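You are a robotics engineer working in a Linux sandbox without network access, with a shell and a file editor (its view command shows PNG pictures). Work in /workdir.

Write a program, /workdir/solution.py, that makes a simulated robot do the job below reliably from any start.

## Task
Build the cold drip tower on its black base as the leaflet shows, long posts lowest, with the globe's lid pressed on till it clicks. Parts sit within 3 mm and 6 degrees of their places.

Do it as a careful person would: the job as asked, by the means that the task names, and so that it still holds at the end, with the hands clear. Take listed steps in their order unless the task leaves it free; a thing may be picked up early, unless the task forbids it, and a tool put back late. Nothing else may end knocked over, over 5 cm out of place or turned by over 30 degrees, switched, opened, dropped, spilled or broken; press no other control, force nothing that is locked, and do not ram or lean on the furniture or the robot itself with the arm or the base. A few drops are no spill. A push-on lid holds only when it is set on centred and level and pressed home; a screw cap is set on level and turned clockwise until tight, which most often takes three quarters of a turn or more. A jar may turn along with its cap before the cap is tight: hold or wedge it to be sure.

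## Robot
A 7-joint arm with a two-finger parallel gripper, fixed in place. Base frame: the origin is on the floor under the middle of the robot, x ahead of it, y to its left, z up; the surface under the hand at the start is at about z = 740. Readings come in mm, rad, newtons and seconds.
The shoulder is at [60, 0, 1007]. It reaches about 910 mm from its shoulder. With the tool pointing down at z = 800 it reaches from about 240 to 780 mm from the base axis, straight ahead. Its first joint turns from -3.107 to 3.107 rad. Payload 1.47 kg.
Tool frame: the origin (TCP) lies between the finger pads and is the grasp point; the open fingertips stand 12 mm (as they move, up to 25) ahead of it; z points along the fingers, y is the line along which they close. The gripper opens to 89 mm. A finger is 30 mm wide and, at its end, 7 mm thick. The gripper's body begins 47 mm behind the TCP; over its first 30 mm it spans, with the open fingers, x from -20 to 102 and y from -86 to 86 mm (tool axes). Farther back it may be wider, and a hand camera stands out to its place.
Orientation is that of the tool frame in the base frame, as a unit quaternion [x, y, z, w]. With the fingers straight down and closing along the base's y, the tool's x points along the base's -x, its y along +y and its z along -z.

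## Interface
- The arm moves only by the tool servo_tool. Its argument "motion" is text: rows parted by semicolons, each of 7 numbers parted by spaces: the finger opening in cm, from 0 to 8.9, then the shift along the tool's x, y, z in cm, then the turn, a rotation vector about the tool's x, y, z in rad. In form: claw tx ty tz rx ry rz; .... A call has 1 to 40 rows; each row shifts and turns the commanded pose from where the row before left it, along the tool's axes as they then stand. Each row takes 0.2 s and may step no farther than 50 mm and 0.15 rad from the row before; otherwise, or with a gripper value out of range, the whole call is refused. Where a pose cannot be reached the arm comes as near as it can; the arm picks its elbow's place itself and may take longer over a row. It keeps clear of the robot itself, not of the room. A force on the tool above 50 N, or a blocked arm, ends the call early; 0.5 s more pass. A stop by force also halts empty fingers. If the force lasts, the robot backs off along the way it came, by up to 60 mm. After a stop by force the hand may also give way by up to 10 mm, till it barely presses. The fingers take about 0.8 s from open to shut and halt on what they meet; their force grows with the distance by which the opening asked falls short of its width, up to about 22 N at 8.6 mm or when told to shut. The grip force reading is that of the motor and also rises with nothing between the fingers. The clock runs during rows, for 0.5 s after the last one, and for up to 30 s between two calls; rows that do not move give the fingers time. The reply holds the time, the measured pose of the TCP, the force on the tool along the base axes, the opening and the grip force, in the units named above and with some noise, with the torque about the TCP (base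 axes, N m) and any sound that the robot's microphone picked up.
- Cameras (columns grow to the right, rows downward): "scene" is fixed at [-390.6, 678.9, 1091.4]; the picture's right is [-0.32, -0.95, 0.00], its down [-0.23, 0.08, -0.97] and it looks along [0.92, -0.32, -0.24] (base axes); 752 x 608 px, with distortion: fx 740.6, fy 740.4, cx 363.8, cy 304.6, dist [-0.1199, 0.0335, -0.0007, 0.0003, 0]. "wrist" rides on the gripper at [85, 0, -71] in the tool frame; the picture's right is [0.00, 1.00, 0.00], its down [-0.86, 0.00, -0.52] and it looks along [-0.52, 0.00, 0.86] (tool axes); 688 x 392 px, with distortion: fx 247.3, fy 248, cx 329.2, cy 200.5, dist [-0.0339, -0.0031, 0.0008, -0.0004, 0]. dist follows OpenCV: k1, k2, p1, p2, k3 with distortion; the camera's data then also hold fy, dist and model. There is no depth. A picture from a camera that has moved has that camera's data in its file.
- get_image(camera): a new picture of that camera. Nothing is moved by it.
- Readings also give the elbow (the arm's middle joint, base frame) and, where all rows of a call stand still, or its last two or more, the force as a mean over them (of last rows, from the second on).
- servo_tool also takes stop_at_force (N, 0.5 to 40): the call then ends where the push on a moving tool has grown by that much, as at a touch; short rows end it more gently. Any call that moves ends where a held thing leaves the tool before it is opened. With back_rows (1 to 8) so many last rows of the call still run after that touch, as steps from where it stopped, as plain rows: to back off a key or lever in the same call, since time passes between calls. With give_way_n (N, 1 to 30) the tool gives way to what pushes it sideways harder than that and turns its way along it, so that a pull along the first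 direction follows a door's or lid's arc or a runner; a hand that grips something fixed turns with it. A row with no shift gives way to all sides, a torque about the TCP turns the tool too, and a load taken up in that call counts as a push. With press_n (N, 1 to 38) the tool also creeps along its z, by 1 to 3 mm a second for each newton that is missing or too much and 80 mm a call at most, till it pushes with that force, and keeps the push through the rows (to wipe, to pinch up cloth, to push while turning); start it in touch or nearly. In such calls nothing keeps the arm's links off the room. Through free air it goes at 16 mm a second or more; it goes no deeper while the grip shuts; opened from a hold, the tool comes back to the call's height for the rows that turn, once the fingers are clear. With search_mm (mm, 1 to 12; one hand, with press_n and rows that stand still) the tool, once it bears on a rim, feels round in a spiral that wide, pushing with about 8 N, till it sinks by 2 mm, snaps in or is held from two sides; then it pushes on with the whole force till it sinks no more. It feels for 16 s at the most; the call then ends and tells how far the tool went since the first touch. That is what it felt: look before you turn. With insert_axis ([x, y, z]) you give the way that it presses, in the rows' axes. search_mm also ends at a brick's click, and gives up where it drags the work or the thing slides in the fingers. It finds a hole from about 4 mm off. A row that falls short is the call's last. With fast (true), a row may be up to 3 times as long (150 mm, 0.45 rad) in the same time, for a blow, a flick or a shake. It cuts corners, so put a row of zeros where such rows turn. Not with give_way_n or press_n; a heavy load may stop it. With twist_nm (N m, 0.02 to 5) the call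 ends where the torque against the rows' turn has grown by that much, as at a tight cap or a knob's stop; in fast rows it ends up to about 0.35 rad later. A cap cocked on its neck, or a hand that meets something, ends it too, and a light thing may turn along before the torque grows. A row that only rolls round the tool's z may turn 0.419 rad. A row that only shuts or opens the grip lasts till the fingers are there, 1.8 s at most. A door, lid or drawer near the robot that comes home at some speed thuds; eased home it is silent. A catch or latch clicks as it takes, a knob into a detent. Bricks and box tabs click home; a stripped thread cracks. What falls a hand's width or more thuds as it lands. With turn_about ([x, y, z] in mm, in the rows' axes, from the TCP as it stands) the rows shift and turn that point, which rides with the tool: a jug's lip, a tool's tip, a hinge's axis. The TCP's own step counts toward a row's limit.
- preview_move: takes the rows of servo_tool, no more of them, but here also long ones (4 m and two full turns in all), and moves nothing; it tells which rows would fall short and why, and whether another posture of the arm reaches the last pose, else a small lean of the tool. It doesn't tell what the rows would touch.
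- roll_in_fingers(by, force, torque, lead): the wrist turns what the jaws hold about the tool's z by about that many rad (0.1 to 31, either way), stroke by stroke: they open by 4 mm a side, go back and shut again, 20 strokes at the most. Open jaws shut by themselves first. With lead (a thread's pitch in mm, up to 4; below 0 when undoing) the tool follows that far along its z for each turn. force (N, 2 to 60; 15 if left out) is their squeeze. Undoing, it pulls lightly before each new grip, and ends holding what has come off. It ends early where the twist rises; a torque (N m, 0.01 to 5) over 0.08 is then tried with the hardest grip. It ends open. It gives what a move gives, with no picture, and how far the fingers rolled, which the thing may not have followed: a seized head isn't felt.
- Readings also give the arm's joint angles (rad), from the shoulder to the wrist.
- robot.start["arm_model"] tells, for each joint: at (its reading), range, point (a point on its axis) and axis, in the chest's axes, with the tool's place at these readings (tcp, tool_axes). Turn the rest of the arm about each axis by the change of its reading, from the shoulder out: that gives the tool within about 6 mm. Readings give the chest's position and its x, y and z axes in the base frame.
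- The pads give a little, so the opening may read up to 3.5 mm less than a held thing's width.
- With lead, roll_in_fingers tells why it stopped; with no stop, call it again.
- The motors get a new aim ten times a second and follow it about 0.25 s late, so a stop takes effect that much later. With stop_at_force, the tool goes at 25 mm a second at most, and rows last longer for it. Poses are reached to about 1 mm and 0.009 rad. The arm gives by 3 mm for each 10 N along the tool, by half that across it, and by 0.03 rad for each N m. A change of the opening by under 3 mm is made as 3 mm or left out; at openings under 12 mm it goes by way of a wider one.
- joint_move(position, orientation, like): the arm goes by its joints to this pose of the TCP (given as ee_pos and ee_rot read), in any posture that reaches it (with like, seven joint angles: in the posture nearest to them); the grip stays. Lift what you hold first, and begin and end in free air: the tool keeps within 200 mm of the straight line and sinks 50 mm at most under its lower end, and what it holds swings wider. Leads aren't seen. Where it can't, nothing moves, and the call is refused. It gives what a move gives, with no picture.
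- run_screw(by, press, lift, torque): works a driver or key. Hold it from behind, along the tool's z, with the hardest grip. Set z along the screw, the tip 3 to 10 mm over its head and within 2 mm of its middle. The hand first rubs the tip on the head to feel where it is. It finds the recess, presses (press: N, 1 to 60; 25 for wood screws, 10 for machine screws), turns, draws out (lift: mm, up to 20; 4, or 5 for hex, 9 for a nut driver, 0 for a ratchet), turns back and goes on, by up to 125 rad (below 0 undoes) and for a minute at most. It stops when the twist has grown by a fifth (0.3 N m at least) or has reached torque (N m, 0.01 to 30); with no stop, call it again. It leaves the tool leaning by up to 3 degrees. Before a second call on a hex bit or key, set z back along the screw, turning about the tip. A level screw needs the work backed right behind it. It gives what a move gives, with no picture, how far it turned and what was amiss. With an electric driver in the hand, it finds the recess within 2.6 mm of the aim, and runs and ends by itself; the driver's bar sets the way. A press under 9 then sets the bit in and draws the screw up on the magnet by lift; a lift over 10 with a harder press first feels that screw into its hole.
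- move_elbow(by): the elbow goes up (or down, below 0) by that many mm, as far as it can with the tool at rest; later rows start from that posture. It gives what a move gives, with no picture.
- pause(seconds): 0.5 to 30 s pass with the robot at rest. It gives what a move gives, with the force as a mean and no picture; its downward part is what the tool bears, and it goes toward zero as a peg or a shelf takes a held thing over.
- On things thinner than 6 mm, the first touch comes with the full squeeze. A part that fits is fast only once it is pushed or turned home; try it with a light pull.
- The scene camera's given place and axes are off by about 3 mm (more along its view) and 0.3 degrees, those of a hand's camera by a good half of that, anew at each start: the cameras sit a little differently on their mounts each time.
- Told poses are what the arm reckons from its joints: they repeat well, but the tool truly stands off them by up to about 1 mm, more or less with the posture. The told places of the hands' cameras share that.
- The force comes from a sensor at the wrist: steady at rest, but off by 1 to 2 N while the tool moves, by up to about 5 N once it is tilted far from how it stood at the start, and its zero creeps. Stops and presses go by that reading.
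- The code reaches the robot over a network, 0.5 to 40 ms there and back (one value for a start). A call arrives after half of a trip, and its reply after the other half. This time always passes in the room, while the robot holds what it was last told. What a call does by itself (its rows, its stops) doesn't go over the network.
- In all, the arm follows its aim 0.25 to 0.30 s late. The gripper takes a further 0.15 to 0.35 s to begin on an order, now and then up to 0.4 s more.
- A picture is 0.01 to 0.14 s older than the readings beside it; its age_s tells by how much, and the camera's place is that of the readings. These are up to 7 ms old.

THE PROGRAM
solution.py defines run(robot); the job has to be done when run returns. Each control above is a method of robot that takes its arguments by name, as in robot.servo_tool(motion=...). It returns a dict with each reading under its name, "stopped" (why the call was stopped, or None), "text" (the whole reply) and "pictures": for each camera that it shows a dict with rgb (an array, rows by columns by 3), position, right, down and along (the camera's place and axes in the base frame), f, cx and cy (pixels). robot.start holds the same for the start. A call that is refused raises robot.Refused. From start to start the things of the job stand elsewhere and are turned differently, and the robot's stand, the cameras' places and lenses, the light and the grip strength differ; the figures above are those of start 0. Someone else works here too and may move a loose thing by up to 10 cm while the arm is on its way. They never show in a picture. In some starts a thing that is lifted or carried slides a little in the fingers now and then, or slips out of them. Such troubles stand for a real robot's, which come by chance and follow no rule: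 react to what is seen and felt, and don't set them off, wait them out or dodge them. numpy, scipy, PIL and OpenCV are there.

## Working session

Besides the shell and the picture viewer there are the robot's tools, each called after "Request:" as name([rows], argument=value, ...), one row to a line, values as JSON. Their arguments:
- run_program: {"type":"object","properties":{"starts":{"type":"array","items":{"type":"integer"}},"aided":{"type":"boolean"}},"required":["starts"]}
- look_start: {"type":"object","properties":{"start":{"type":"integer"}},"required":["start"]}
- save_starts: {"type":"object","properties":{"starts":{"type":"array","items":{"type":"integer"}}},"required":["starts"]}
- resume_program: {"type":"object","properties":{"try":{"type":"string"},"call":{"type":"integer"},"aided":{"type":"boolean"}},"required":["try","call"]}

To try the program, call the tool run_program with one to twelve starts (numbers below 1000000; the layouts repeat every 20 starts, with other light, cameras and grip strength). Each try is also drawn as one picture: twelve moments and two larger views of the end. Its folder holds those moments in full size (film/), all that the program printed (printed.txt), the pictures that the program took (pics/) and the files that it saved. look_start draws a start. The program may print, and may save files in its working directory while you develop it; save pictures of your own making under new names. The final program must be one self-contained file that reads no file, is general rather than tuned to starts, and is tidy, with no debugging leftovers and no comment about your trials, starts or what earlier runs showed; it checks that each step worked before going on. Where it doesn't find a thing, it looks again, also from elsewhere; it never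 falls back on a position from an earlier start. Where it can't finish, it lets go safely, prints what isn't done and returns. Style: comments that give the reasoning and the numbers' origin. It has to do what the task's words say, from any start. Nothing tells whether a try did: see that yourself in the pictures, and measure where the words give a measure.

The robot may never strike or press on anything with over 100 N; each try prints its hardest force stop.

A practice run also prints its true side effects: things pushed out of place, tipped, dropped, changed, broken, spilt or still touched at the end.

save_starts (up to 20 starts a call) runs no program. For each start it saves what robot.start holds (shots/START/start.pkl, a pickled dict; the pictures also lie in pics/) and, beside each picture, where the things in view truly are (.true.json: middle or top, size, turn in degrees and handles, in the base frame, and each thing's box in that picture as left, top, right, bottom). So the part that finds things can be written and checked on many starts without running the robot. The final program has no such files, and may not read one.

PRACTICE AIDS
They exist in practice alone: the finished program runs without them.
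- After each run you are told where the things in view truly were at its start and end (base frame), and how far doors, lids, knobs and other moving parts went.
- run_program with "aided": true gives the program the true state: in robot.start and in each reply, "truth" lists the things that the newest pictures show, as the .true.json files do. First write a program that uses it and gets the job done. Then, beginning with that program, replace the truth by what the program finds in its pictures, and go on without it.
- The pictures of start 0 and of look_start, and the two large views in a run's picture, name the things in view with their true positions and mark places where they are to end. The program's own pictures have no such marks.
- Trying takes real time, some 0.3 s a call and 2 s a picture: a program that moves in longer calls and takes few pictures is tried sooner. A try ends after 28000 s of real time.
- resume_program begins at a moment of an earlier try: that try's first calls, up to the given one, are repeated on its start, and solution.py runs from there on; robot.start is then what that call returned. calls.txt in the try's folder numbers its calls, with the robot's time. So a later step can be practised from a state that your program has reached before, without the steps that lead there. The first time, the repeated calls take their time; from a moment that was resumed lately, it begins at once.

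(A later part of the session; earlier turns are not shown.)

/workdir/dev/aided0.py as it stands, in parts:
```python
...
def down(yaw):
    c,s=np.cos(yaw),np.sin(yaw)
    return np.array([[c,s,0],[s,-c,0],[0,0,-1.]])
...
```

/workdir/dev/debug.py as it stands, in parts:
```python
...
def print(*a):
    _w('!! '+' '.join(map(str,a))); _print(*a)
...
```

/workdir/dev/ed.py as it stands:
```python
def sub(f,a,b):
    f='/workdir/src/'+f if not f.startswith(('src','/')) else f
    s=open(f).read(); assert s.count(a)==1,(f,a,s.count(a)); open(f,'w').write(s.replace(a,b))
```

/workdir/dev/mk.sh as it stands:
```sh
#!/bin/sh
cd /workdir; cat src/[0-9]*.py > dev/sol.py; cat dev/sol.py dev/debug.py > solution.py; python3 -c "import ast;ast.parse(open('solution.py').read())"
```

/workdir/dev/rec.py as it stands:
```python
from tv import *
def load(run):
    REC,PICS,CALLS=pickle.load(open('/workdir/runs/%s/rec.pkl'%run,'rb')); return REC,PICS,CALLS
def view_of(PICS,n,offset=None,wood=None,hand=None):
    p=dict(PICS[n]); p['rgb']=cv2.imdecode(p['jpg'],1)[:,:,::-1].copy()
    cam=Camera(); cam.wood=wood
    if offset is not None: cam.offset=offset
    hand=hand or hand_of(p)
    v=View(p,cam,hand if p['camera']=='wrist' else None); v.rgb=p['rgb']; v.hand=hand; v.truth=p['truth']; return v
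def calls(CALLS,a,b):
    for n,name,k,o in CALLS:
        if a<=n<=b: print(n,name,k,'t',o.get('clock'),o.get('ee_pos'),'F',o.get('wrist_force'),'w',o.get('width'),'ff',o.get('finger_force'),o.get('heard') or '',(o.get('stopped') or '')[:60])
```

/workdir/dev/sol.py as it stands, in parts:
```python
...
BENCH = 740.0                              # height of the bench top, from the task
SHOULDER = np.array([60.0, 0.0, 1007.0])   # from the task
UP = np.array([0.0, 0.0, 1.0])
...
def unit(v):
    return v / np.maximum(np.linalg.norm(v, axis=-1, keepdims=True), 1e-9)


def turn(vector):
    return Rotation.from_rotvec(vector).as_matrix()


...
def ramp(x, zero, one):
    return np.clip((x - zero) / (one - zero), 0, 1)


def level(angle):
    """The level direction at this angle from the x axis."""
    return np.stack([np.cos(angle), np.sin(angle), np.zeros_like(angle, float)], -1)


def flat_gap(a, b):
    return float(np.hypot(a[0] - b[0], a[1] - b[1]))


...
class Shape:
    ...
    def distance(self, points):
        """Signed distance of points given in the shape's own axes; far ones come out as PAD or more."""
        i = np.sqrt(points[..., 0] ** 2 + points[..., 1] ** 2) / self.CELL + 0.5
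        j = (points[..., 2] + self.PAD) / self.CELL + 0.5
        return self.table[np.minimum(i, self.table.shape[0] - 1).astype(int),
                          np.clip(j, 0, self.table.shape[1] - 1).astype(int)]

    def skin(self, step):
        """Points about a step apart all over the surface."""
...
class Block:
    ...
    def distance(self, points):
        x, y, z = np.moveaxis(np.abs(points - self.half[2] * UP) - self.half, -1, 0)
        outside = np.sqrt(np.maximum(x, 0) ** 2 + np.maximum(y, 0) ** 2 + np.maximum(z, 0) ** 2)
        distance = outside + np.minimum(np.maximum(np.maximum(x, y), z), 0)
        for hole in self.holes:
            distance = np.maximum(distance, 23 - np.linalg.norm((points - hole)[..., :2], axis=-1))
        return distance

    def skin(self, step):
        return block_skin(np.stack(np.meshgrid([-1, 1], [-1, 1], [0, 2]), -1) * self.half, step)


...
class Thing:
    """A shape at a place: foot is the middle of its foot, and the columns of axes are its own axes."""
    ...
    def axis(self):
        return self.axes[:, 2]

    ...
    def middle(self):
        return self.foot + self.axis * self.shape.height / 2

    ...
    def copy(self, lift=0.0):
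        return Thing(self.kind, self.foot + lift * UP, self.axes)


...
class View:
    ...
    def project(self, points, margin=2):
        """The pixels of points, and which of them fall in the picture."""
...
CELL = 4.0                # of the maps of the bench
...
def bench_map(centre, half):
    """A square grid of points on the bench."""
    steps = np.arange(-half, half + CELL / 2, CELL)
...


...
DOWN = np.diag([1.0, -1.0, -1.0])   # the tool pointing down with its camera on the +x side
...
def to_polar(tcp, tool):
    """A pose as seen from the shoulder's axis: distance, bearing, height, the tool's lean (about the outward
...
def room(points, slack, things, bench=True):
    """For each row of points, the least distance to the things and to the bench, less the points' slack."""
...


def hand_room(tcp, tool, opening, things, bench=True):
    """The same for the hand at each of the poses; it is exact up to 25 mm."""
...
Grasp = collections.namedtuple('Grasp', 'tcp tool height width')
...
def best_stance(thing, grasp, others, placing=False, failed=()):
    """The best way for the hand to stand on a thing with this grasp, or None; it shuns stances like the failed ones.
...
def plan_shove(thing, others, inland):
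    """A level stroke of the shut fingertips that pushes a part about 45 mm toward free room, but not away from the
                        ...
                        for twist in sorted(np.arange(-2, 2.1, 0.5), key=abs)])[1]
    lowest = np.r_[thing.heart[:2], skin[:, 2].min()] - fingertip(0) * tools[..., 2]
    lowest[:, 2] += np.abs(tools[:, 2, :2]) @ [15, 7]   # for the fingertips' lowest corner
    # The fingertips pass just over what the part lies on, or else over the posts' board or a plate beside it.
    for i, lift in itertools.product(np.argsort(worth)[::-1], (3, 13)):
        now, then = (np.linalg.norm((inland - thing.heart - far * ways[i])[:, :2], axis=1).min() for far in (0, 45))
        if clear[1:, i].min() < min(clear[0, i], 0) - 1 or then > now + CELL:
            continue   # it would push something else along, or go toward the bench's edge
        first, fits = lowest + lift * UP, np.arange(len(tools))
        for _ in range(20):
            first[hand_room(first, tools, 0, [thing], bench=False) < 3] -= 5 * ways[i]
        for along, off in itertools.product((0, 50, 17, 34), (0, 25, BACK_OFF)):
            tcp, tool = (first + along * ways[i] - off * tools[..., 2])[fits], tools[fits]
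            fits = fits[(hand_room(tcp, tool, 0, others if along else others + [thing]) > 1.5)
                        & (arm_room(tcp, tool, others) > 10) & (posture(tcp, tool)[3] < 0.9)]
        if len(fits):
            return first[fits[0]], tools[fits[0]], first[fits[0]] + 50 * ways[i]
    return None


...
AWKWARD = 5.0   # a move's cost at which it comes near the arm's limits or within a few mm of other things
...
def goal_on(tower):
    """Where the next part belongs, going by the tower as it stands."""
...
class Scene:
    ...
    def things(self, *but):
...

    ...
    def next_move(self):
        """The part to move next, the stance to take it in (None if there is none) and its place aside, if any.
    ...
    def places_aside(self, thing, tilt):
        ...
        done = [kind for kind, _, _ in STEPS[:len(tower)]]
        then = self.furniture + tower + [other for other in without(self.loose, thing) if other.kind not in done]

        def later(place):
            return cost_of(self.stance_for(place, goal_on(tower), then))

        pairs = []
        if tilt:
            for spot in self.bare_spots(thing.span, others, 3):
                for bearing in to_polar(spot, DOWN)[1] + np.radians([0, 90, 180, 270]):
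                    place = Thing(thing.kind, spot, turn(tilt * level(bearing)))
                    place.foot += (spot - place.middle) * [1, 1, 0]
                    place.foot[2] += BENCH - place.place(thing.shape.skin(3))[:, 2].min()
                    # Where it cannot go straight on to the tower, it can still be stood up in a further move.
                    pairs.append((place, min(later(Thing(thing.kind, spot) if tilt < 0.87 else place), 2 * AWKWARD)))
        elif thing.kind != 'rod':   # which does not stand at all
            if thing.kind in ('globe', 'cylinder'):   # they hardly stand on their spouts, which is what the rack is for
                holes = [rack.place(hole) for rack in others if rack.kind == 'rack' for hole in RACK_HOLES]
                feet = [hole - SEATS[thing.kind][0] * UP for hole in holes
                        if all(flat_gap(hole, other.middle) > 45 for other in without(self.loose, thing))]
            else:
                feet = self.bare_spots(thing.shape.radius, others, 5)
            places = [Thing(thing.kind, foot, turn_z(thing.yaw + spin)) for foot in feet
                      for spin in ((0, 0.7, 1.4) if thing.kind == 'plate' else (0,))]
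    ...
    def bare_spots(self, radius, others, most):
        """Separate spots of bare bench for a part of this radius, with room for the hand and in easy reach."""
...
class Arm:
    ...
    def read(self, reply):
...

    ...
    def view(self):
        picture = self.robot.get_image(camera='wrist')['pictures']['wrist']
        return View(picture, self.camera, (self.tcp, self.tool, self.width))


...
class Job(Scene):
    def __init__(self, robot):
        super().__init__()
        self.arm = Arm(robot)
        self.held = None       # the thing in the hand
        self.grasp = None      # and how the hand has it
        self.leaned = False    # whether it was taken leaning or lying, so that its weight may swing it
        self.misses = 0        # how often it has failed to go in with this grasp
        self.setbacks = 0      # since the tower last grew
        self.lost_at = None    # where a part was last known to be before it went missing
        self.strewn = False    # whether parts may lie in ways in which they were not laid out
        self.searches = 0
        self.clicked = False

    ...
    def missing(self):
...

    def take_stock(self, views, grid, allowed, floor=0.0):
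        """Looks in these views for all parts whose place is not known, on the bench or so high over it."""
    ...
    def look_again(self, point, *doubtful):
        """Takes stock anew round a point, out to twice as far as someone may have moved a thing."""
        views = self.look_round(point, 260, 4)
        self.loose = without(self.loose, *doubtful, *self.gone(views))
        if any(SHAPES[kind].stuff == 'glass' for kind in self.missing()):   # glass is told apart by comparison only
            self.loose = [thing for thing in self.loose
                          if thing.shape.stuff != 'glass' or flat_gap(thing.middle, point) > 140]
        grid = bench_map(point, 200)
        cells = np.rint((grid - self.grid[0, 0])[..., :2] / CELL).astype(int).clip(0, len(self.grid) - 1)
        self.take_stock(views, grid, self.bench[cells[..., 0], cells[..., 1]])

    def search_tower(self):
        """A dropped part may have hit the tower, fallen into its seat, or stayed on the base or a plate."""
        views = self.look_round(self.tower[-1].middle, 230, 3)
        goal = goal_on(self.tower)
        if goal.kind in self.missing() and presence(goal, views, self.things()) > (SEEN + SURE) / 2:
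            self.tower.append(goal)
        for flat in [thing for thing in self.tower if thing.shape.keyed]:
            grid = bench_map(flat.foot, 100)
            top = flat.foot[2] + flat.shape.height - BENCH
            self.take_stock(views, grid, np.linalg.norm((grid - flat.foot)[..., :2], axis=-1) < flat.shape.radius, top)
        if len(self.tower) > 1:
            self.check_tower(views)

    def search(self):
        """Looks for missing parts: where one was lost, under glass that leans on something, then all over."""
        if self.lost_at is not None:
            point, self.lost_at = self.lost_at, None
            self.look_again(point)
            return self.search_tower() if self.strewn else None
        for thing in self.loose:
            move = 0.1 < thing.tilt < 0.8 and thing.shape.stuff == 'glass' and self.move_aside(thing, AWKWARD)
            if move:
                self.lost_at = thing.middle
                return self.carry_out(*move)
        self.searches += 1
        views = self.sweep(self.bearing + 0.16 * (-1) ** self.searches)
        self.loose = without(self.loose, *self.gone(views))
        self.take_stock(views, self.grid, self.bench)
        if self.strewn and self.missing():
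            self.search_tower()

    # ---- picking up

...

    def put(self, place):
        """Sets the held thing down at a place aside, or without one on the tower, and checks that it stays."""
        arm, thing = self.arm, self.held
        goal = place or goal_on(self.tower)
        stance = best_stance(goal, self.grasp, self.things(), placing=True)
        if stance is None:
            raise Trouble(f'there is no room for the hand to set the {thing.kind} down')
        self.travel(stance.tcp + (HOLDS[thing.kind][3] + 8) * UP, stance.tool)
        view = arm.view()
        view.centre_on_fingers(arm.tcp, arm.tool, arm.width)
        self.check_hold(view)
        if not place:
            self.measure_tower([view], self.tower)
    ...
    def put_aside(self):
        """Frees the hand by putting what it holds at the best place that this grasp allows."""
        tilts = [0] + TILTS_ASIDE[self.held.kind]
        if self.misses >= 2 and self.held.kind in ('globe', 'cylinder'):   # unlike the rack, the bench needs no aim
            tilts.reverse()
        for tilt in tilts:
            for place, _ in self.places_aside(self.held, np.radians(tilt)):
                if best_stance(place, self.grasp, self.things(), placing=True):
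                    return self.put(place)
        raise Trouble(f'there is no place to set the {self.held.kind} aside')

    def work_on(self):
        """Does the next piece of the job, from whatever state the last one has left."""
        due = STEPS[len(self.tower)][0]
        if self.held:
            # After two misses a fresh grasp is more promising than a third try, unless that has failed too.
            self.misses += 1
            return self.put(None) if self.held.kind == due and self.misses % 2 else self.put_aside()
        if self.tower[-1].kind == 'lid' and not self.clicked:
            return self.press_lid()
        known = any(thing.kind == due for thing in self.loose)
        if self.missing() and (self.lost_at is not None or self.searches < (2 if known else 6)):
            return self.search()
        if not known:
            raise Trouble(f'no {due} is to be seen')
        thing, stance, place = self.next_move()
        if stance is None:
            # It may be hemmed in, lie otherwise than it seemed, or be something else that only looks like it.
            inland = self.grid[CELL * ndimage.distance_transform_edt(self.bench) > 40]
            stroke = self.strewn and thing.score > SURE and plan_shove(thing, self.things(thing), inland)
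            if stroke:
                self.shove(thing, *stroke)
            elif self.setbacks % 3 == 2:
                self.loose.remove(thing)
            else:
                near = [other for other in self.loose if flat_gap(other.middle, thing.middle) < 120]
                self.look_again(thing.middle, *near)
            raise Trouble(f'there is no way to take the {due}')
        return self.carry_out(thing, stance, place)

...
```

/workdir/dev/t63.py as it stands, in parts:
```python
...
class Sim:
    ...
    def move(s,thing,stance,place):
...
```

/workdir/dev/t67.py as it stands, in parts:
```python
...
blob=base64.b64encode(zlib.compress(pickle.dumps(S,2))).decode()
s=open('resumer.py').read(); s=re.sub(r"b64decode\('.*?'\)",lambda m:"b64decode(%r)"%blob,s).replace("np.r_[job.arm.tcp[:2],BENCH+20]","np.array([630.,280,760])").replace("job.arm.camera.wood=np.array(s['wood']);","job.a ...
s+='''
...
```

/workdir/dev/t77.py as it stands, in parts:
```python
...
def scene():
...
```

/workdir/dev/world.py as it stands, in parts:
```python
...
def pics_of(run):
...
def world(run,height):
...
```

View /workdir/dev/t.png

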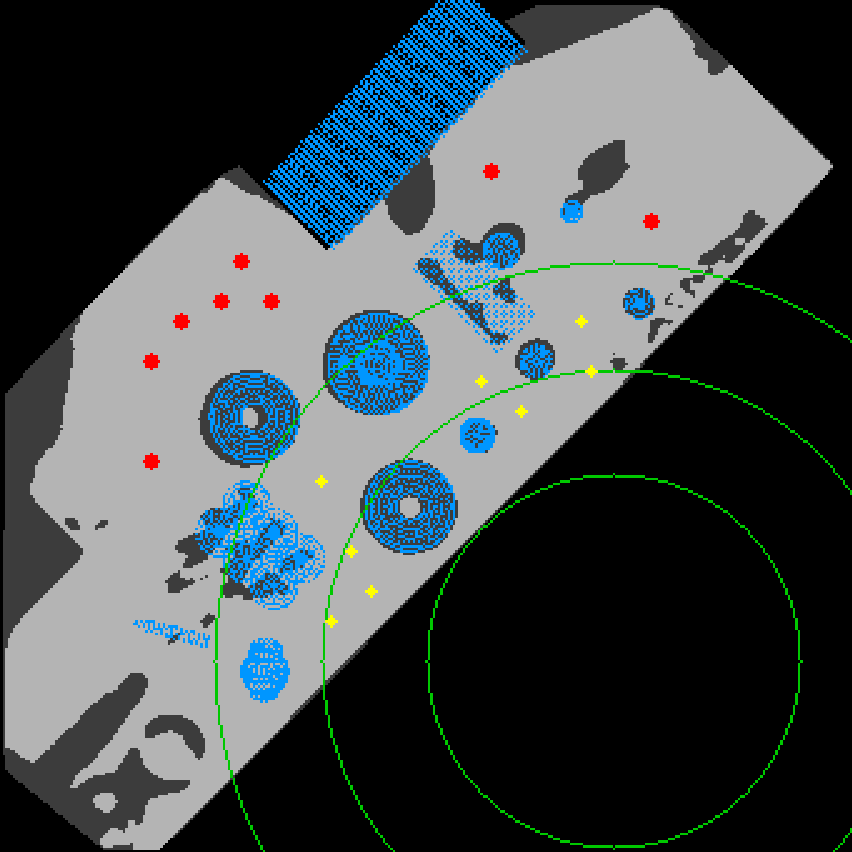

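```bash
cd /workdir; python3 - <<'E'
import sys; sys.path.insert(0,'dev')
from ed import sub
sub('src/45_order.py','''            for spot in self.bare_spots(thing.span, others, 3):
                for bearing in to_polar(spot, DOWN)[1] + np.radians([0, 90, 180, 270]):
                    place = Thing(thing.kind, spot, turn(tilt * level(bearing)))
                    place.foot += (spot - place.middle) * [1, 1, 0]
                    place.foot[2] += BENCH - place.place(thing.shape.skin(3))[:, 2].min()
                    # Where it cannot go straight on to the tower, it can still be stood up in a further move.
                    pairs.append((place, min(later(Thing(thing.kind, spot) if tilt < 0.87 else place), 2 * AWKWARD)))
''','''            spots, skin = self.bare_spots(thing.span, others, 3), thing.shape.skin(3)
            if thing.shape.radius < 10:   # a slim part also fits into the gaps between the others
                spots = spots[:2] + self.bare_spots(0.6 * thing.span, others, 3)
            for spot, quarter in itertools.product(spots, range(4)):
                place = Thing(thing.kind, spot, turn(tilt * level(to_polar(spot, DOWN)[1] + quarter * np.pi / 2)))
                place.foot += (spot - place.middle) * [1, 1, 0]
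                place.foot[2] += BENCH - place.place(skin)[:, 2].min()
                # Where it cannot go straight on to the tower, a further move may do, if this one turns it or
                # brings it into easy reach.
                further = 2 * AWKWARD + 4 * max(place.axis @ thing.axis, 0) + ramp(flat_gap(spot, SHOULDER), 550, 800) * 2
                if room(place.place(skin), 0, others, bench=False) > 15:
                    pairs.append((place, min(later(Thing(thing.kind, spot) if tilt < 0.87 else place), further)))
''')
E
cat src/[0-9]*.py > dev/sol.py; cd dev; cat > t78.py <<'E'
from t77 import *
def chain(S,kind):
    n=len(S.tower); S.foreseen=True; out=[]
    for _ in range(6):
        t0=time.time(); thing,st,place=S.next_move()
        if st is None: out.append('STUCK'); break
        out.append('%s c%.1f'%(thing.kind,st.cost)+('' if place is None else ' -> r%.0f t%.0f out%.1f'%(flat_gap(place.middle,SHOULDER),np.degrees(place.tilt),place.axis@unit((place.middle-SHOULDER)*[1,1,0])))+' (%.0fs)'%(time.time()-t0))
        if place is None: break
        S.loose.remove(thing); S.loose.append(place); S.set_aside.append(thing.kind)
    return out
if __name__=='__main__':
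    S,f=scene(); S.tower.append(goal_on(S.tower)); S.loose=[t for t in S.loose if not(t.kind=='long post' and t.tilt<1)]
    print(chain(S,'long post'))
E
time python3 t78.py
```

```text
['long post c1.4 -> r418 t90 out-0.0 (5s)', 'long post c4.5 (0s)']
real	0m8.872s
user	0m8.954s
sys	0m0.112s
```

```bash
cd /workdir/dev; cat mc.py | cut -c1-240; cat mkworlds.py | cut -c1-200 | head -30
```

```text
# Monte Carlo: a part dropped at a random place on its way; can the planner get it onto the tower?
from t12 import *
import copy,collections,re
TILTS={'carafe':[106,106,0],'long post':[90],'short post':[90],'plate':[0],'cylinder':[70,70,90],'disc':[0,119],'spreader':[0],'lid':[0],'globe':[20,59],'rod':[86]}
def states(n):
    """scene before each step, with the part that goes there"""
    f='/tmp/mc_%d.pkl'%n
    dump=lambda ts:[(t.kind,t.foot.copy(),t.axes.copy()) for t in ts]
    import os
    if not os.path.exists(f):
        sc=scene_of(W[n]); out=[]
        while len(sc.tower)<len(STEPS):
            thing,stance,place=sc.next_move(); sc.loose.remove(thing)
            if place: sc.loose.append(place); sc.set_aside.append(thing.kind); sc.foreseen=False
            else: out.append((dump([thing]),dump(sc.loose),dump(sc.tower))); sc.tower.append(goal_on(sc.tower))
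        pickle.dump(out,open(f,'wb'))
    return pickle.load(open(f,'rb'))
def dropped(n,step,seed):
    rng=np.random.default_rng(seed); sc=scene_of(W[n]); (t,),loose,tower=states(n)[step]
    t=Thing(*t); sc.loose=[Thing(*x) for x in loose]; sc.tower=[Thing(*x) for x in tower]; sc.foreseen=True
    for _ in range(300):
        p=t.foot+rng.random()*(sc.tower[0].foot-t.foot)+rng.normal(size=3)*60; tilt=rng.choice(TILTS[t.kind])
        x=Thing(t.kind,[0,0,0],turn(np.radians(tilt)*level(rng.random()*6.283))@turn_z(rng.random()*6.283)); x.foot+=p-x.middle
        pts=x.place(x.shape.skin(4)); x.foot[2]+=BENCH-pts[:,2].min()
        for lift in (0,10.5) if t.kind.endswith('post') or t.kind=='rod' else (0,):
            y=x.copy(lift)
            if lift and not any(o.kind=='post stand' and flat_gap(o.foot,y.middle)<38 for o in sc.furniture): continue
            pts=y.place(y.shape.skin(4))
            if min(o.distance(pts).min() for o in sc.things())>0.2: sc.loose.append(y); return sc,y,tilt,lift
    return None,None,None,None
def solve(sc):
    n0=len(sc.tower); out=[]
    for _ in range(7):
        thing,stance,place=sc.next_move()
        if stance is None:
            p=plan_shove(thing,sc.things(thing),sc.inland)
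            if not p: return False,out+['NO %s'%thing.kind]
            thing.foot+=.9*(p[2]-p[0]); out.append('shove'); continue
        sc.loose.remove(thing)
        if place is None:
            out.append('%.1f'%stance.cost); sc.tower.append(goal_on(sc.tower))
            if not any(t.tilt>0.1 and t.kind==thing.kind for t in sc.loose) : return True,out
        else:
            out.append('aside %s %.1f tilt %.0f'%(thing.kind,stance.cost,np.degrees(place.tilt))); sc.set_aside.append(thing.kind); sc.foreseen=False
            sc.loose.append(Thing(place.kind,np.r_[place.middle[:2],BENCH]) if 0.1<place.tilt<0.87 else place)
    return False,out
if __name__=='__main__':
    stat=collections.defaultdict(list); pat=sys.argv[1]; reps=int(sys.argv[2])
    for n in [n for n in sorted(W) if n!=12 and n%2==int(sys.argv[3])]:
        for step in range(15):
            kind=STEPS[step+1][0]
            if not re.search(pat,kind): continue
            for r in range(reps):
                sc,y,tilt,lift=dropped(n,step,n*1000+step*10+r)
                if sc is None: continue
                t0=time.time(); ok,out=solve(sc); stat[kind,tilt,lift].append((ok,sum('aside' in o for o in out),max([float(x) for o in out for x in re.findall(r'\d+\.\d',o)] or [0])))
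                if not ok or 'shove' in out or '-v' in sys.argv: print(n,step,r,kind,tilt,lift,'r %.0f tower %.0f'%(flat_gap(y.middle,SHOULDER),flat_gap(y.middle,sc.tower[0].foot)),ok,out,'%.0fs'%(time.time()-t0),flush=True)
    for k,v in sorted(stat.items()): print(k,sum(x[0] for x in v),'/',len(v),'asides %.1f'%np.mean([x[1] for x in v]),'worst',sorted(x[2] for x in v)[-5:])
from tv import *
KIT=['base','carafe']+['long post','short post']*3+['plate']*2+['cylinder','disc','spreader','globe','lid','rod']
W={}
for d in runs():
    S=shots(d)[:8]; V=mkviews([s['pic'] for s in S]); TT=alltruth(S)
    b=[t for t in TT if t['name']=='tower base'][0]['centre']
    grid=bench_map(b,680); bench=find_bench(V,grid); L=find_leaflets(V,grid,bench)
    for l in L:
        q=(grid-l.foot)@turn_z(l.yaw); bench&=~((abs(q[...,0])<230)&(q[...,1]>0))
    F=find_parts(['base','plate','plate'],V,grid,bench,L); fit([(f,freedom(3,0,0,.05)) for f in F],V,F,mount=freedom(1.2,2.5,.003,.003)); F+=find_parts([k for k in KIT if k not in('base','plate')],V,g
    W[int(d[-3:])-100]=dict(parts=[(t.kind,t.foot,t.axes) for t in F],furn=[(t.kind,t.foot,t.axes) for t in L+R],grid=grid,bench=bench,wood=vote(V,'wood',grid)); print(d,len(F),flush=True)
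pickle.dump(W,open('worlds.pkl','wb'))
```

```bash
cd /workdir/dev; cat > mkresume2.py <<'E'
# takes up a clean run after its rod was lost: mkresume2.py RUN:firstpic ...
from world import *
import base64,zlib,re
OUT={}
for spec in sys.argv[1:]:
    run,first=spec.split(':'); S=world(run,15); k=len([n for n in S.ns if 0<n<int(first)])
    calls=[l.split() for l in open(f'/workdir/runs/{run}/calls.txt')]; gi=[i for i,c in enumerate(calls) if c[-1]=='get_image']
    print(run,len(gi),len(S.ns),k); 
    for c in calls[gi[k-1]:gi[k]+1]: print('  ',c)
    c=calls[gi[k-1]+1]
    OUT[float(c[1])]=dict(run=run,things=[(t.kind,t.foot.tolist(),t.axes.tolist()) for t in S.furniture+S.tower],offset=S.s['offset'].tolist(),wood=np.asarray(S.s['wood']).tolist(),bearing=float(S.bearing),bench=np.packbits(S.bench).tobytes(),woody=np.packbits(S.s['woody']).tobytes())
blob=base64.b64encode(zlib.compress(pickle.dumps(OUT,2))).decode()
s=open('resumer.py').read(); s=re.sub(r"b64decode\('[^']*'\)",lambda m:"b64decode(%r)"%blob,s); open('resumer.py','w').write(s)
E
python3 mkresume2.py 045_start513:401 045_start521:340; cp sol.py /tmp/sol_new.py
(python3 mc.py 'post|rod' 1 0 > /tmp/mc_new0.txt 2>&1 &) ; (python3 mc.py 'post|rod' 1 1 > /tmp/mc_new1.txt 2>&1 &); sleep 2; cd ..; sh dev/mk.sh; cat dev/resumer.py >> solution.py
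```

```text
045_start513 165 166 95
   ['354', '661.8', 's', 'get_image']
   ['355', '664.8', 's', 'servo_tool']
   ['356', '664.8', 's', 'get_image']
045_start521 145 146 77
   ['296', '535.2', 's', 'get_image']
   ['297', '540.6', 's', 'servo_tool']
   ['298', '540.6', 's', 'get_image']
```

```bash
cd /workdir; sed -n 338,356p runs/045_start513/calls.txt | tr '\n' ';'; echo; sed -n 280,298p runs/045_start521/calls.txt | tr '\n' ';'; cd dev; python3 - <<'E'
from world import *
rows=[]
for run,first in(('045_start513',401),('045_start521',340)):
    F=pics_of(run); calls=[l.split() for l in open(f'/workdir/runs/{run}/calls.txt')]; gi=[c[0] for c in calls if c[-1]=='get_image']
    ns=[n for n in F if n>0]; i=ns.index(first); ims=[]
    for j in range(i-6,i+1):
        im=cv2.resize(cv2.imread(F[ns[j]]),None,fx=.32,fy=.32,interpolation=cv2.INTER_AREA); cv2.putText(im,'%d c%s'%(ns[j],gi[j]),(2,14),0,0.5,(0,0,255),1); ims.append(im)
    rows.append(np.hstack(ims))
cv2.imwrite('t.png',np.vstack(rows))
E
```

```text
338 629.4 s servo_tool;339 635.0 s servo_tool;340 636.6 s servo_tool;341 636.7 s get_image;342 637.5 s servo_tool;343 640.0 s servo_tool;344 641.6 s servo_tool;345 644.4 s servo_tool;346 644.4 s get_image;347 648.4 s servo_tool;348 652.5 s servo_tool;349 654.4 s servo_tool;350 654.5 s get_image;351 658.5 s servo_tool;352 658.5 s get_image;353 661.8 s servo_tool;354 661.8 s get_image;355 664.8 s servo_tool;356 664.8 s get_image;
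280 501.1 s servo_tool;281 503.5 s servo_tool;282 505.1 s servo_tool;283 507.8 s servo_tool;284 507.8 s get_image;285 511.3 s servo_tool;286 515.5 s servo_tool;287 517.5 s servo_tool;288 517.5 s get_image;289 521.6 s servo_tool;290 521.6 s get_image;291 525.6 s servo_tool;292 525.6 s get_image;293 528.8 s servo_tool;294 528.8 s get_image;295 535.2 s servo_tool;296 535.2 s get_image;297 540.6 s servo_tool;298 540.6 s get_image;
```

View /workdir/dev/t.png

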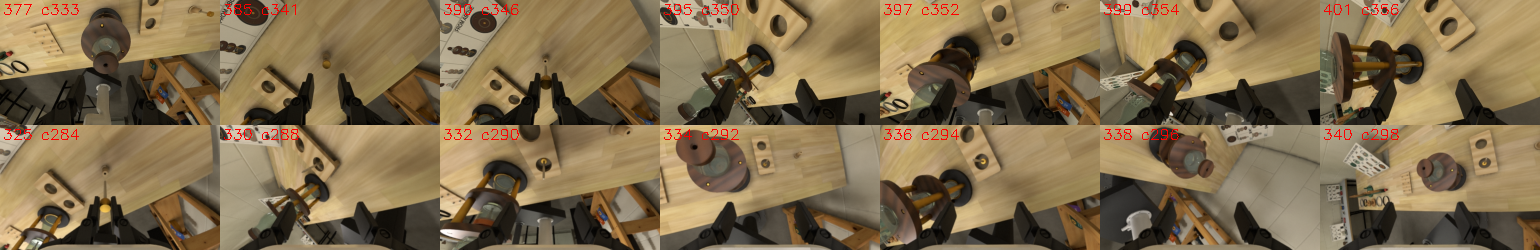

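Request:
resume_program(try="045_start521", call=285)

```text
start 521: the program ran to its end; ended at 622 s after 27 calls; force stops 0; side effects: none; picture: runs/046_start521/film.png
truly, at the start (base frame, mm): tower base middle [381.0, 323.0, 754.0], turned -21.0 degrees; small carafe middle [645.0, 200.0, 777.0], turned 82.0 degrees; long post middle [78.0, 581.0, 809.0], turned -45.0 degrees; long post middle [121.0, 623.0, 809.0], turned -45.0 degrees; long post middle [163.0, 665.0, 809.0], turned -45.0 degrees; tower plate middle [168.0, 421.0, 746.0], turned 44.0 degrees; short post middle [121.0, 538.0, 791.0], turned -45.0 degrees; short post middle [163.0, 581.0, 791.0], turned -45.0 degrees; short post middle [206.0, 623.0, 791.0], turned -45.0 degrees; tower plate middle [383.0, 657.0, 746.0], turned -25.0 degrees; grounds cylinder middle [555.0, 411.0, 777.0], turned 48.0 degrees; filter disc middle [539.0, 55.0, 757.0], turned 60.0 degrees; drip spreader middle [732.0, 128.0, 748.0], turned -49.0 degrees; water globe middle [580.0, 291.0, 801.0], turned -45.0 degrees; drip valve rod middle [675.0, 103.0, 794.0], turned -45.0 degrees; globe lid middle [478.0, 116.0, 749.0], turned 21.0 degrees
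truly, at the end (base frame, mm): tower base middle [381.0, 323.0, 754.0], turned -21.0 degrees; small carafe middle [381.0, 324.0, 793.0], turned 111.0 degrees; long post middle [401.0, 375.0, 816.0], turned -86.0 degrees; long post middle [327.0, 315.0, 815.0], turned -76.0 degrees; long post middle [416.0, 281.0, 816.0], turned -86.0 degrees; tower plate middle [382.0, 324.0, 940.0], turned -21.0 degrees; short post middle [417.0, 281.0, 905.0], turned -16.0 degrees; short post middle [401.0, 376.0, 905.0], turned -76.0 degrees; short post middle [327.0, 315.0, 905.0], turned -96.0 degrees; tower plate middle [381.0, 324.0, 858.0], turned -140.0 degrees; grounds cylinder middle [381.0, 324.0, 873.0], turned 57.0 degrees; filter disc middle [381.0, 325.0, 885.0], turned 130.0 degrees; drip spreader middle [381.0, 324.0, 912.0], turned 10.0 degrees; water globe middle [382.0, 324.0, 973.0], turned -25.0 degrees; drip valve rod middle [520.0, 227.0, 788.0], turned -28.0 degrees; globe lid middle [382.0, 324.0, 1023.0], turned 49.0 degrees
Setback: there is no room for the hand to set the rod down
Setback: there is no room for the hand to set the rod down
Setback: there is no place to set the rod aside
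Setback: there is no room for the hand to set the rod down
Setback: there is no place to set the rod aside
Setback: there is no room for the hand to set the rod down
Setback: there is no place to set the rod aside
Setback: there is no room for the hand to set the rod down
Setback: there is no place to set the rod aside
Setback: there is no room for the hand to set the rod down
Setback: there is no place to set the rod aside
Setback: there is no room for the hand to set the rod down
Not done. Not on the tower: rod.
```

Request:
resume_program(try="045_start513", call=347)

```text
start 513: the program ran to its end; ended at 998 s after 169 calls; force stops 0; side effects: none; picture: runs/047_start513/film.png
truly, at the start (base frame, mm): tower base middle [490.0, 271.0, 754.0], turned -45.0 degrees; small carafe middle [569.0, 51.0, 777.0], turned 15.0 degrees; long post middle [184.0, 475.0, 809.0], turned -45.0 degrees; long post middle [227.0, 517.0, 809.0], turned -45.0 degrees; long post middle [269.0, 559.0, 809.0], turned -45.0 degrees; tower plate middle [279.0, 209.0, 746.0], turned 49.0 degrees; short post middle [227.0, 432.0, 791.0], turned -45.0 degrees; short post middle [269.0, 475.0, 791.0], turned -45.0 degrees; short post middle [312.0, 517.0, 791.0], turned -45.0 degrees; tower plate middle [511.0, 605.0, 746.0], turned 20.0 degrees; grounds cylinder middle [796.0, 144.0, 768.0], turned 49.0 degrees; filter disc middle [612.0, -40.0, 757.0], turned 14.0 degrees; drip spreader middle [700.0, 16.0, 748.0], turned 174.0 degrees; water globe middle [353.0, 119.0, 788.0], turned -75.0 degrees; drip valve rod middle [782.0, -3.0, 794.0], turned -45.0 degrees; globe lid middle [655.0, 255.0, 749.0], turned -24.0 degrees
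truly, at the end (base frame, mm): tower base middle [490.0, 271.0, 754.0], turned -45.0 degrees; small carafe middle [490.0, 272.0, 793.0], turned 40.0 degrees; long post middle [529.0, 310.0, 815.0], turned -90.0 degrees; long post middle [436.0, 286.0, 815.0], turned -91.0 degrees; long post middle [503.0, 218.0, 815.0], turned -90.0 degrees; tower plate middle [490.0, 271.0, 940.0], turned 74.0 degrees; short post middle [529.0, 310.0, 905.0], turned -80.0 degrees; short post middle [436.0, 287.0, 905.0], turned -110.0 degrees; short post middle [504.0, 218.0, 905.0], turned -21.0 degrees; tower plate middle [489.0, 271.0, 858.0], turned -46.0 degrees; grounds cylinder middle [490.0, 271.0, 873.0], turned 12.0 degrees; filter disc middle [491.0, 272.0, 884.0], turned 41.0 degrees; drip spreader middle [490.0, 272.0, 912.0], turned -169.0 degrees; water globe middle [490.0, 271.0, 973.0], turned -61.0 degrees; drip valve rod middle [507.0, 200.0, 804.0], turned -157.0 degrees; globe lid middle [490.0, 271.0, 1023.0], turned 59.0 degrees
Setback: there is no way to take the rod
Setback: no rod is to be seen
Setback: no rod is to be seen
Setback: no rod is to be seen
Setback: no rod is to be seen
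Setback: no rod is to be seen
Setback: no rod is to be seen
Setback: no rod is to be seen
Setback: no rod is to be seen
Setback: no rod is to be seen
Setback: no rod is to be seen
Setback: no rod is to be seen
Not done. Not on the tower: rod.
```

```bash
cd /workdir; cut -c1-200 runs/046_start521/log.txt | head -20; echo; cut -c1-200 runs/047_start513/log.txt | head -30; cat /tmp/mc_new0.txt /tmp/mc_new1.txt | cut -c1-260
```

```text
resumed 045_start521
  9 found rod score 0.36 at [519.1 228.3 788. ]
  15 tower plate support 0.47 moved [0.4 0.5 0. ] TRIAL
  15 checked lid seated 0.64 astray 0.70 TRIAL
15 plan rod cost 6.30 polar [516.4   0.4 804.9   1.    0.2  -1.4] opening 26.00 aside [570.2 171.9 743.1] cam [ 0.5  0.6 -2.8] t 544.20 cpu 18.70
  18 seen rod there 0.35
  21 gripped rod  F[ 0.4 -0.4  0.3] w6.1
  23 hold rod slide 0.00 swing 0.00 there 0.48 TRIAL
!! Setback: there is no room for the hand to set the rod down
!! Setback: there is no room for the hand to set the rod down
!! Setback: there is no place to set the rod aside
!! Setback: there is no room for the hand to set the rod down
!! Setback: there is no place to set the rod aside
!! Setback: there is no room for the hand to set the rod down
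!! Setback: there is no place to set the rod aside
!! Setback: there is no room for the hand to set the rod down
!! Setback: there is no place to set the rod aside
!! Setback: there is no room for the hand to set the rod down
!! Setback: there is no place to set the rod aside
!! Setback: there is no room for the hand to set the rod down

resumed 045_start513
  17 tower plate support 0.53 moved [ 0.2 -0.3  0. ] TRIAL
  17 checked lid seated 0.69 astray 0.75 TRIAL
  39 tower plate support 0.54 moved [-0.2 -0.   0. ] TRIAL
  39 checked lid seated 0.70 astray 0.73 TRIAL
  61 tower plate support 0.54 moved [ 0.2 -0.1  0. ] TRIAL
  61 checked lid seated 0.71 astray 0.74 TRIAL
  83 tower plate support 0.54 moved [-0.1  0.3  0. ] TRIAL
  83 checked lid seated 0.68 astray 0.73 TRIAL
  106 tower plate support 0.54 moved [ 0.2 -0.2  0. ] TRIAL
  106 checked lid seated 0.70 astray 0.73 TRIAL
  128 found rod score 0.48 at [506.3 202.6 804.1]
  128 tower plate support 0.54 moved [-0.2  0.2  0. ] TRIAL
  128 checked lid seated 0.71 astray 0.75 TRIAL
  128 shove rod first [426.6 209.9 788. ] stroke [ 48.3 -12.9   0. ] polar [422.5   0.5 788.    0.8  -0.1  -2.1]
!! Setback: there is no way to take the rod
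  168 tower plate support 0.54 moved [ 0.1 -0.1  0. ] TRIAL
  168 checked lid seated 0.72 astray 0.75 TRIAL
!! Setback: no rod is to be seen
!! Setback: no rod is to be seen
!! Setback: no rod is to be seen
!! Setback: no rod is to be seen
!! Setback: no rod is to be seen
!! Setback: no rod is to be seen
!! Setback: no rod is to be seen
!! Setback: no rod is to be seen
!! Setback: no rod is to be seen
!! Setback: no rod is to be seen
!! Setback: no rod is to be seen
!! Not done. Not on the tower: rod.
4 14 0 rod 86 0 r 679 tower 152 True ['shove', 'aside rod 6.8 tilt 86', '5.0'] 17s
('long post', np.int64(90), 0) 24 / 24 asides 0.7 worst [5.8, 5.8, 5.9, 6.2, 7.2]
('long post', np.int64(90), 10.5) 3 / 3 asides 1.0 worst [3.9, 4.5, 4.7]
('rod', np.int64(86), 0) 9 / 9 asides 0.7 worst [5.1, 5.1, 5.1, 5.8, 6.8]
('short post', np.int64(90), 0) 24 / 24 asides 0.6 worst [5.7, 5.8, 6.0, 6.2, 6.3]
('short post', np.int64(90), 10.5) 3 / 3 asides 0.3 worst [4.7, 4.9, 5.1]
1 2 0 long post 90 0 r 459 tower 141 True ['0.5', 'aside plate 0.4 tilt 0', 'shove', 'aside long post 6.0 tilt 0', '0.3'] 29s
5 9 0 short post 90 0 r 471 tower 326 True ['0.5', 'aside plate 0.4 tilt 0', 'shove', '4.5'] 26s
7 14 0 rod 86 0 r 759 tower 134 False ['NO rod'] 17s
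11 8 0 short post 90 0 r 476 tower 118 True ['0.6', '0.5', 'aside plate 0.5 tilt 0', 'shove', 'aside short post 4.8 tilt 90', '4.2'] 40s
('long post', np.int64(90), 0) 19 / 19 asides 1.1 worst [5.6, 6.0, 6.1, 6.3, 6.9]
('long post', np.int64(90), 10.5) 8 / 8 asides 1.1 worst [4.2, 4.3, 4.4, 4.7, 5.4]
('rod', np.int64(86), 0) 8 / 9 asides 0.6 worst [5.0, 5.1, 5.1, 5.5, 6.2]
('short post', np.int64(90), 0) 24 / 24 asides 0.5 worst [5.0, 5.0, 5.8, 6.4, 7.4]
('short post', np.int64(90), 10.5) 3 / 3 asides 0.3 worst [3.7, 4.0, 4.4]
```

```bash
cd /workdir/dev; python3 - <<'E'
from rec import *
R,P,C=load('047_start513'); calls(C,128,140)
ks=[k for k in sorted(P) if k<=17]+[k for k in sorted(P) if 129<k<150]
ims=[]
for k in ks[:16]:
    im=cv2.resize(cv2.imdecode(P[k]['jpg'],1),None,fx=.5,fy=.5,interpolation=cv2.INTER_AREA); cv2.putText(im,str(k),(2,14),0,0.5,(0,0,255),1)
    v=view_of(P,k,R[0]['offset'],R[0]['wood']); uv,ok=v.project(np.array([507,200,763.])); cv2.circle(im,tuple((uv/2).astype(int).tolist()),14,(0,255,0),1); ims.append(im)
ims+=[ims[0]*0]*(-len(ims)%4)
cv2.imwrite('t.png',np.vstack([np.hstack(ims[i:i+4]) for i in range(0,len(ims),4)]))
R,P,C=load('046_start521'); r=[r for r in R if r['tag']=='hold'][0]; held=Thing(*r['held']); tcp,tool,w=r['hand']
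print(held.foot,held.axis,(tcp-held.foot)@held.axes, held.axes.T@tool)
g=Grasp((tcp-held.foot)@held.axes,held.axes.T@tool,36,6); things=[Thing(*t) for t in r['things']]
for b in range(4):
  for lift in (0,1,3):
    pl=Thing('rod',[570,172,743.1+lift],turn(np.radians(86)*level(to_polar([570,172,740],DOWN)[1]+b*np.pi/2))); s=best_stance(pl,g,things,placing=True); print(b,lift,s and round(s.cost,1))
E
```

```text
128 get_image {'camera': 'wrist'} t None None F None w None ff None  
129 servo_tool {'motion': 2} t 894.6 [435.0, 155.7, 1102.0] F [0.4, -0.3, -0.8] w 0.0 ff 22.3  
130 servo_tool {'motion': 40} t 903.4 [440.2, 167.7, 1102.4] F [0.5, -0.7, -0.6] w 0.0 ff 22.8  
131 servo_tool {'motion': 40} t 912.0 [260.5, 104.3, 1004.9] F [0.4, -1.2, -1.0] w 0.0 ff 23.1  
132 servo_tool {'motion': 26} t 917.8 [442.6, 174.7, 826.0] F [0.5, -0.9, -0.8] w 0.0 ff 22.6  
133 servo_tool {'motion': 8, 'stop_at_force': 6} t 920.7 [425.7, 210.5, 787.8] F [0.3, -1.0, -0.7] w 0.0 ff 22.9  
134 servo_tool {'motion': 14, 'stop_at_force': 6} t 924.1 [474.7, 196.8, 788.1] F [0.4, -0.9, -0.6] w 0.0 ff 22.1  
135 servo_tool {'motion': 2} t 925.1 [474.5, 197.0, 788.3] F [0.4, -1.0, -0.7] w 0.0 ff 22.7  
136 servo_tool {'motion': 6} t 926.9 [491.1, 160.6, 827.3] F [0.4, -1.0, -0.7] w 0.0 ff 22.4  
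137 servo_tool {'motion': 40} t 935.9 [464.7, 119.0, 1009.1] F [0.5, -0.7, -0.9] w 0.0 ff 22.6  
138 servo_tool {'motion': 36} t 943.7 [501.6, 86.3, 938.2] F [0.3, -0.7, -0.8] w 0.0 ff 22.6  
139 servo_tool {'motion': 2} t 945.7 [501.6, 86.3, 938.3] F [0.4, -0.7, -0.6] w 88.8 ff 0.0  
140 get_image {'camera': 'wrist'} t None None F None w None ff None  
[518.95 227.32 927.66] [-0.    0.01 -1.  ] [-24.01  -4.98  30.44] [[-0.53  0.2   0.82]
 [-0.11 -0.98  0.17]
 [ 0.84  0.    0.55]]
0 0 None
0 1 2.4
0 3 2.4
1 0 None
1 1 None
1 3 None
2 0 None
2 1 None
2 3 None
3 0 None
3 1 None
3 3 None
```

View /workdir/dev/t.png

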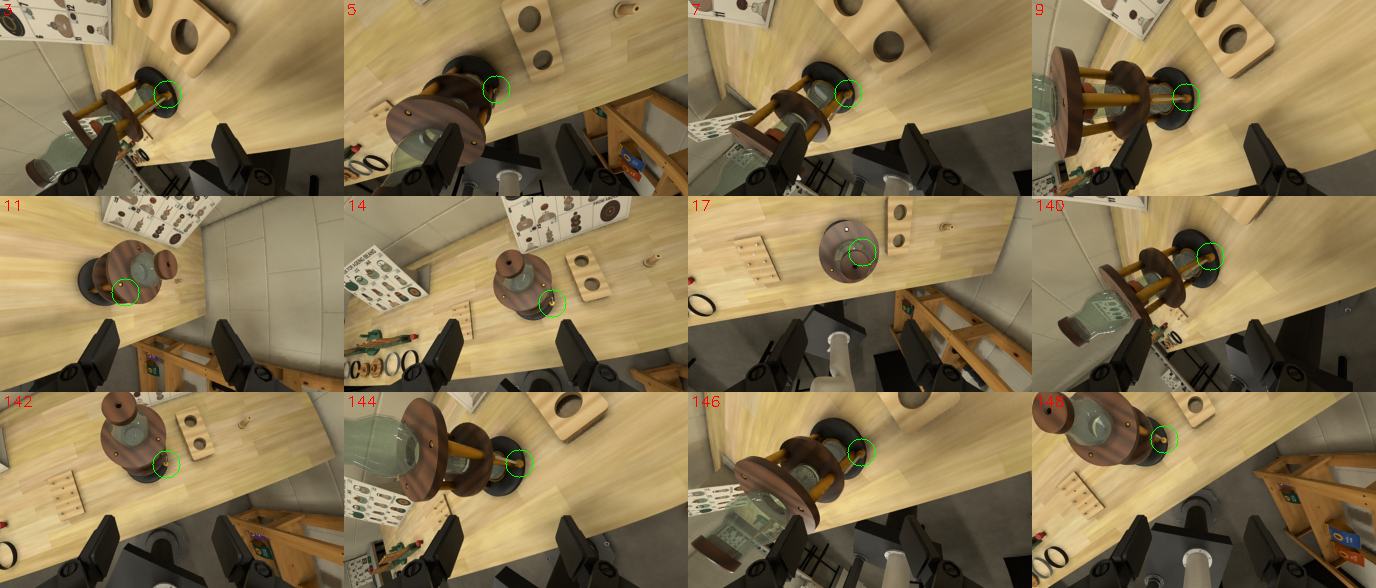

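```bash
cd /workdir; python3 - <<'E'
import sys; sys.path.insert(0,'dev')
from ed import sub
J='src/60_job.py'
sub(J,'''        self.take_stock(views, grid, self.bench[cells[..., 0], cells[..., 1]])

''','''        self.take_stock(views, grid, self.bench[cells[..., 0], cells[..., 1]])
        if self.strewn:   # these views look in under the plates, which those of the tower's top do not
            self.search_on(self.tower[0], views)

    def search_on(self, flat, views):
        """Looks for the missing parts on top of the base or of a plate."""
        grid = bench_map(flat.foot, 100)
        top = flat.foot[2] + flat.shape.height - BENCH
        self.take_stock(views, grid, np.linalg.norm((grid - flat.foot)[..., :2], axis=-1) < flat.shape.radius, top)

''')
sub(J,'''            grid = bench_map(flat.foot, 100)
            top = flat.foot[2] + flat.shape.height - BENCH
            self.take_stock(views, grid, np.linalg.norm((grid - flat.foot)[..., :2], axis=-1) < flat.shape.radius, top)
        if len''','''            self.search_on(flat, views)
        if len''')
sub(J,'''        if self.strewn and self.missing():
            self.search_tower()
''','''        if self.strewn and self.missing():
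            self.search_on(self.tower[0], views)
            self.search_tower()
''')
sub(J,'''    def put(self, place):
''','''    def stance_at(self, goal):
        """The stance for setting the held thing down. The grip is never quite the planned one, so where a part is
        laid on its side, a fingertip may reach the bench up to 3 mm before it."""
        return best_stance(goal.copy(3.0 * (goal.tilt > 0.1)), self.grasp, self.things(), placing=True)

    def put(self, place):
''')
sub(J,"stance = best_stance(goal, self.grasp, self.things(), placing=True)","stance = self.stance_at(goal)")
sub(J,"if best_stance(place, self.grasp, self.things(), placing=True):","if self.stance_at(place):")
sub(J,'''        known = any(thing.kind == due for thing in self.loose)
''','''        known = any(thing.kind == due for thing in self.loose)
        self.searches *= bool(self.missing())
''')
sub(J,"        self.searches = 0\n","        self.searches = 0      # of the whole bench, since all parts were last accounted for\n")
sub('src/40_plan.py','''        first, fits = lowest + lift * UP, np.arange(len(tools))
        for _ in range(20):
            first[hand_room(first, tools, 0, [thing], bench=False) < 3] -= 5 * ways[i]
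''','''        first = lowest + lift * UP
        for _ in range(20):
            first[hand_room(first, tools, 0, [thing], bench=False) < 3] -= 5 * ways[i]
        # It must be the fingers that meet it first, since the model of the hand's body is too stout to push with.
        fits = np.flatnonzero(thing.distance(first + 10 * tools[..., 2]) < 30)
''')
E
cat src/[0-9]*.py > dev/sol.py; cd dev; cat > t79.py <<'E'
from world import *
import time
for run,true in(('045_start513',(506,202,804)),('045_start521',None)):
    S=world(run,15); S.loose=[]; inland=S.grid[CELL*ndimage.distance_transform_edt(S.bench)>40]
    rods=[Thing('rod',np.array(true)+48*UP,DOWN)] if true else []
    rods+=[Thing('rod',S.tower[0].foot+72*level(a)+112*UP,DOWN) for a in np.arange(0,6,1.05)]
    for rod in rods:
        t0=time.time(); s=plan_shove(rod,S.things(rod),inland)
        print(rod.middle.round(),s and (s[0].round(),(s[2]-s[0]).round(),to_polar(s[0],s[1])),'%.0fs'%(time.time()-t0))
E
time python3 t79.py
```

```text
[506. 202. 804.] (array([484., 178., 796.]), array([48., 13.,  0.]), array([460.19,   0.4 , 795.61,   0.8 ,   0.02,  -0.47])) 10s
[560. 272. 804.] (array([561., 244., 796.]), array([25., 43.,  0.]), array([557.49,   0.45, 795.61,   0.8 ,   0.04,  -0.45])) 6s
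[524. 335. 804.] (array([492., 336., 788.]), array([43., 25.,  0.]), array([547.83,   0.66, 787.82,  -0.8 ,   0.03,   0.96])) 3s
[452. 334. 804.] (array([431., 321., 798.]), array([13., 48.,  0.]), array([490.56,   0.71, 797.88,  -0.57,  -0.56,   1.99])) 5s
[416. 272. 804.] (array([399., 239., 783.]), array([ 0., 50.,  0.]), array([414.82,   0.61, 783.25,  -0.54,  -0.59,   1.04])) 7s
[453. 209. 804.] (array([481., 194., 788.]), array([-50.,   0.,   0.]), array([463.92,   0.43, 787.92,   0.8 ,   0.05,  -1.94])) 5s
[525. 210. 804.] (array([559., 209., 791.]), array([-43., -25.,   0.]), array([540.74,   0.4 , 791.07,   0.8 ,   0.02,   0.03])) 7s
[453. 324. 804.] (array([461., 296., 796.]), array([13., 48.,  0.]), array([498.15,   0.64, 795.61,   0.8 ,   0.04,  -0.45])) 7s
[417. 386. 804.] None 9s
[345. 386. 804.] (array([367., 397., 788.]), array([-48.,  13.,   0.]), array([501.62,   0.91, 787.79,  -0.58,   0.55,   0.52])) 3s
[309. 323. 804.] (array([292., 291., 784.]), array([ 0., 50.,  0.]), array([372.27,   0.9 , 783.9 ,  -0.56,  -0.57,   0.52])) 6s
[346. 261. 804.] (array([377., 253., 788.]), array([-48., -13.,   0.]), array([406.08,   0.67, 787.92,   0.8 ,   0.05,  -1.93])) 4s
[418. 262. 804.] (array([387., 237., 784.]), array([48., 13.,  0.]), array([403.58,   0.63, 783.9 ,   0.57,  -0.56,  -0.5 ])) 5s
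real	1m19.415s
user	1m4.580s
sys	0m18.737s
```

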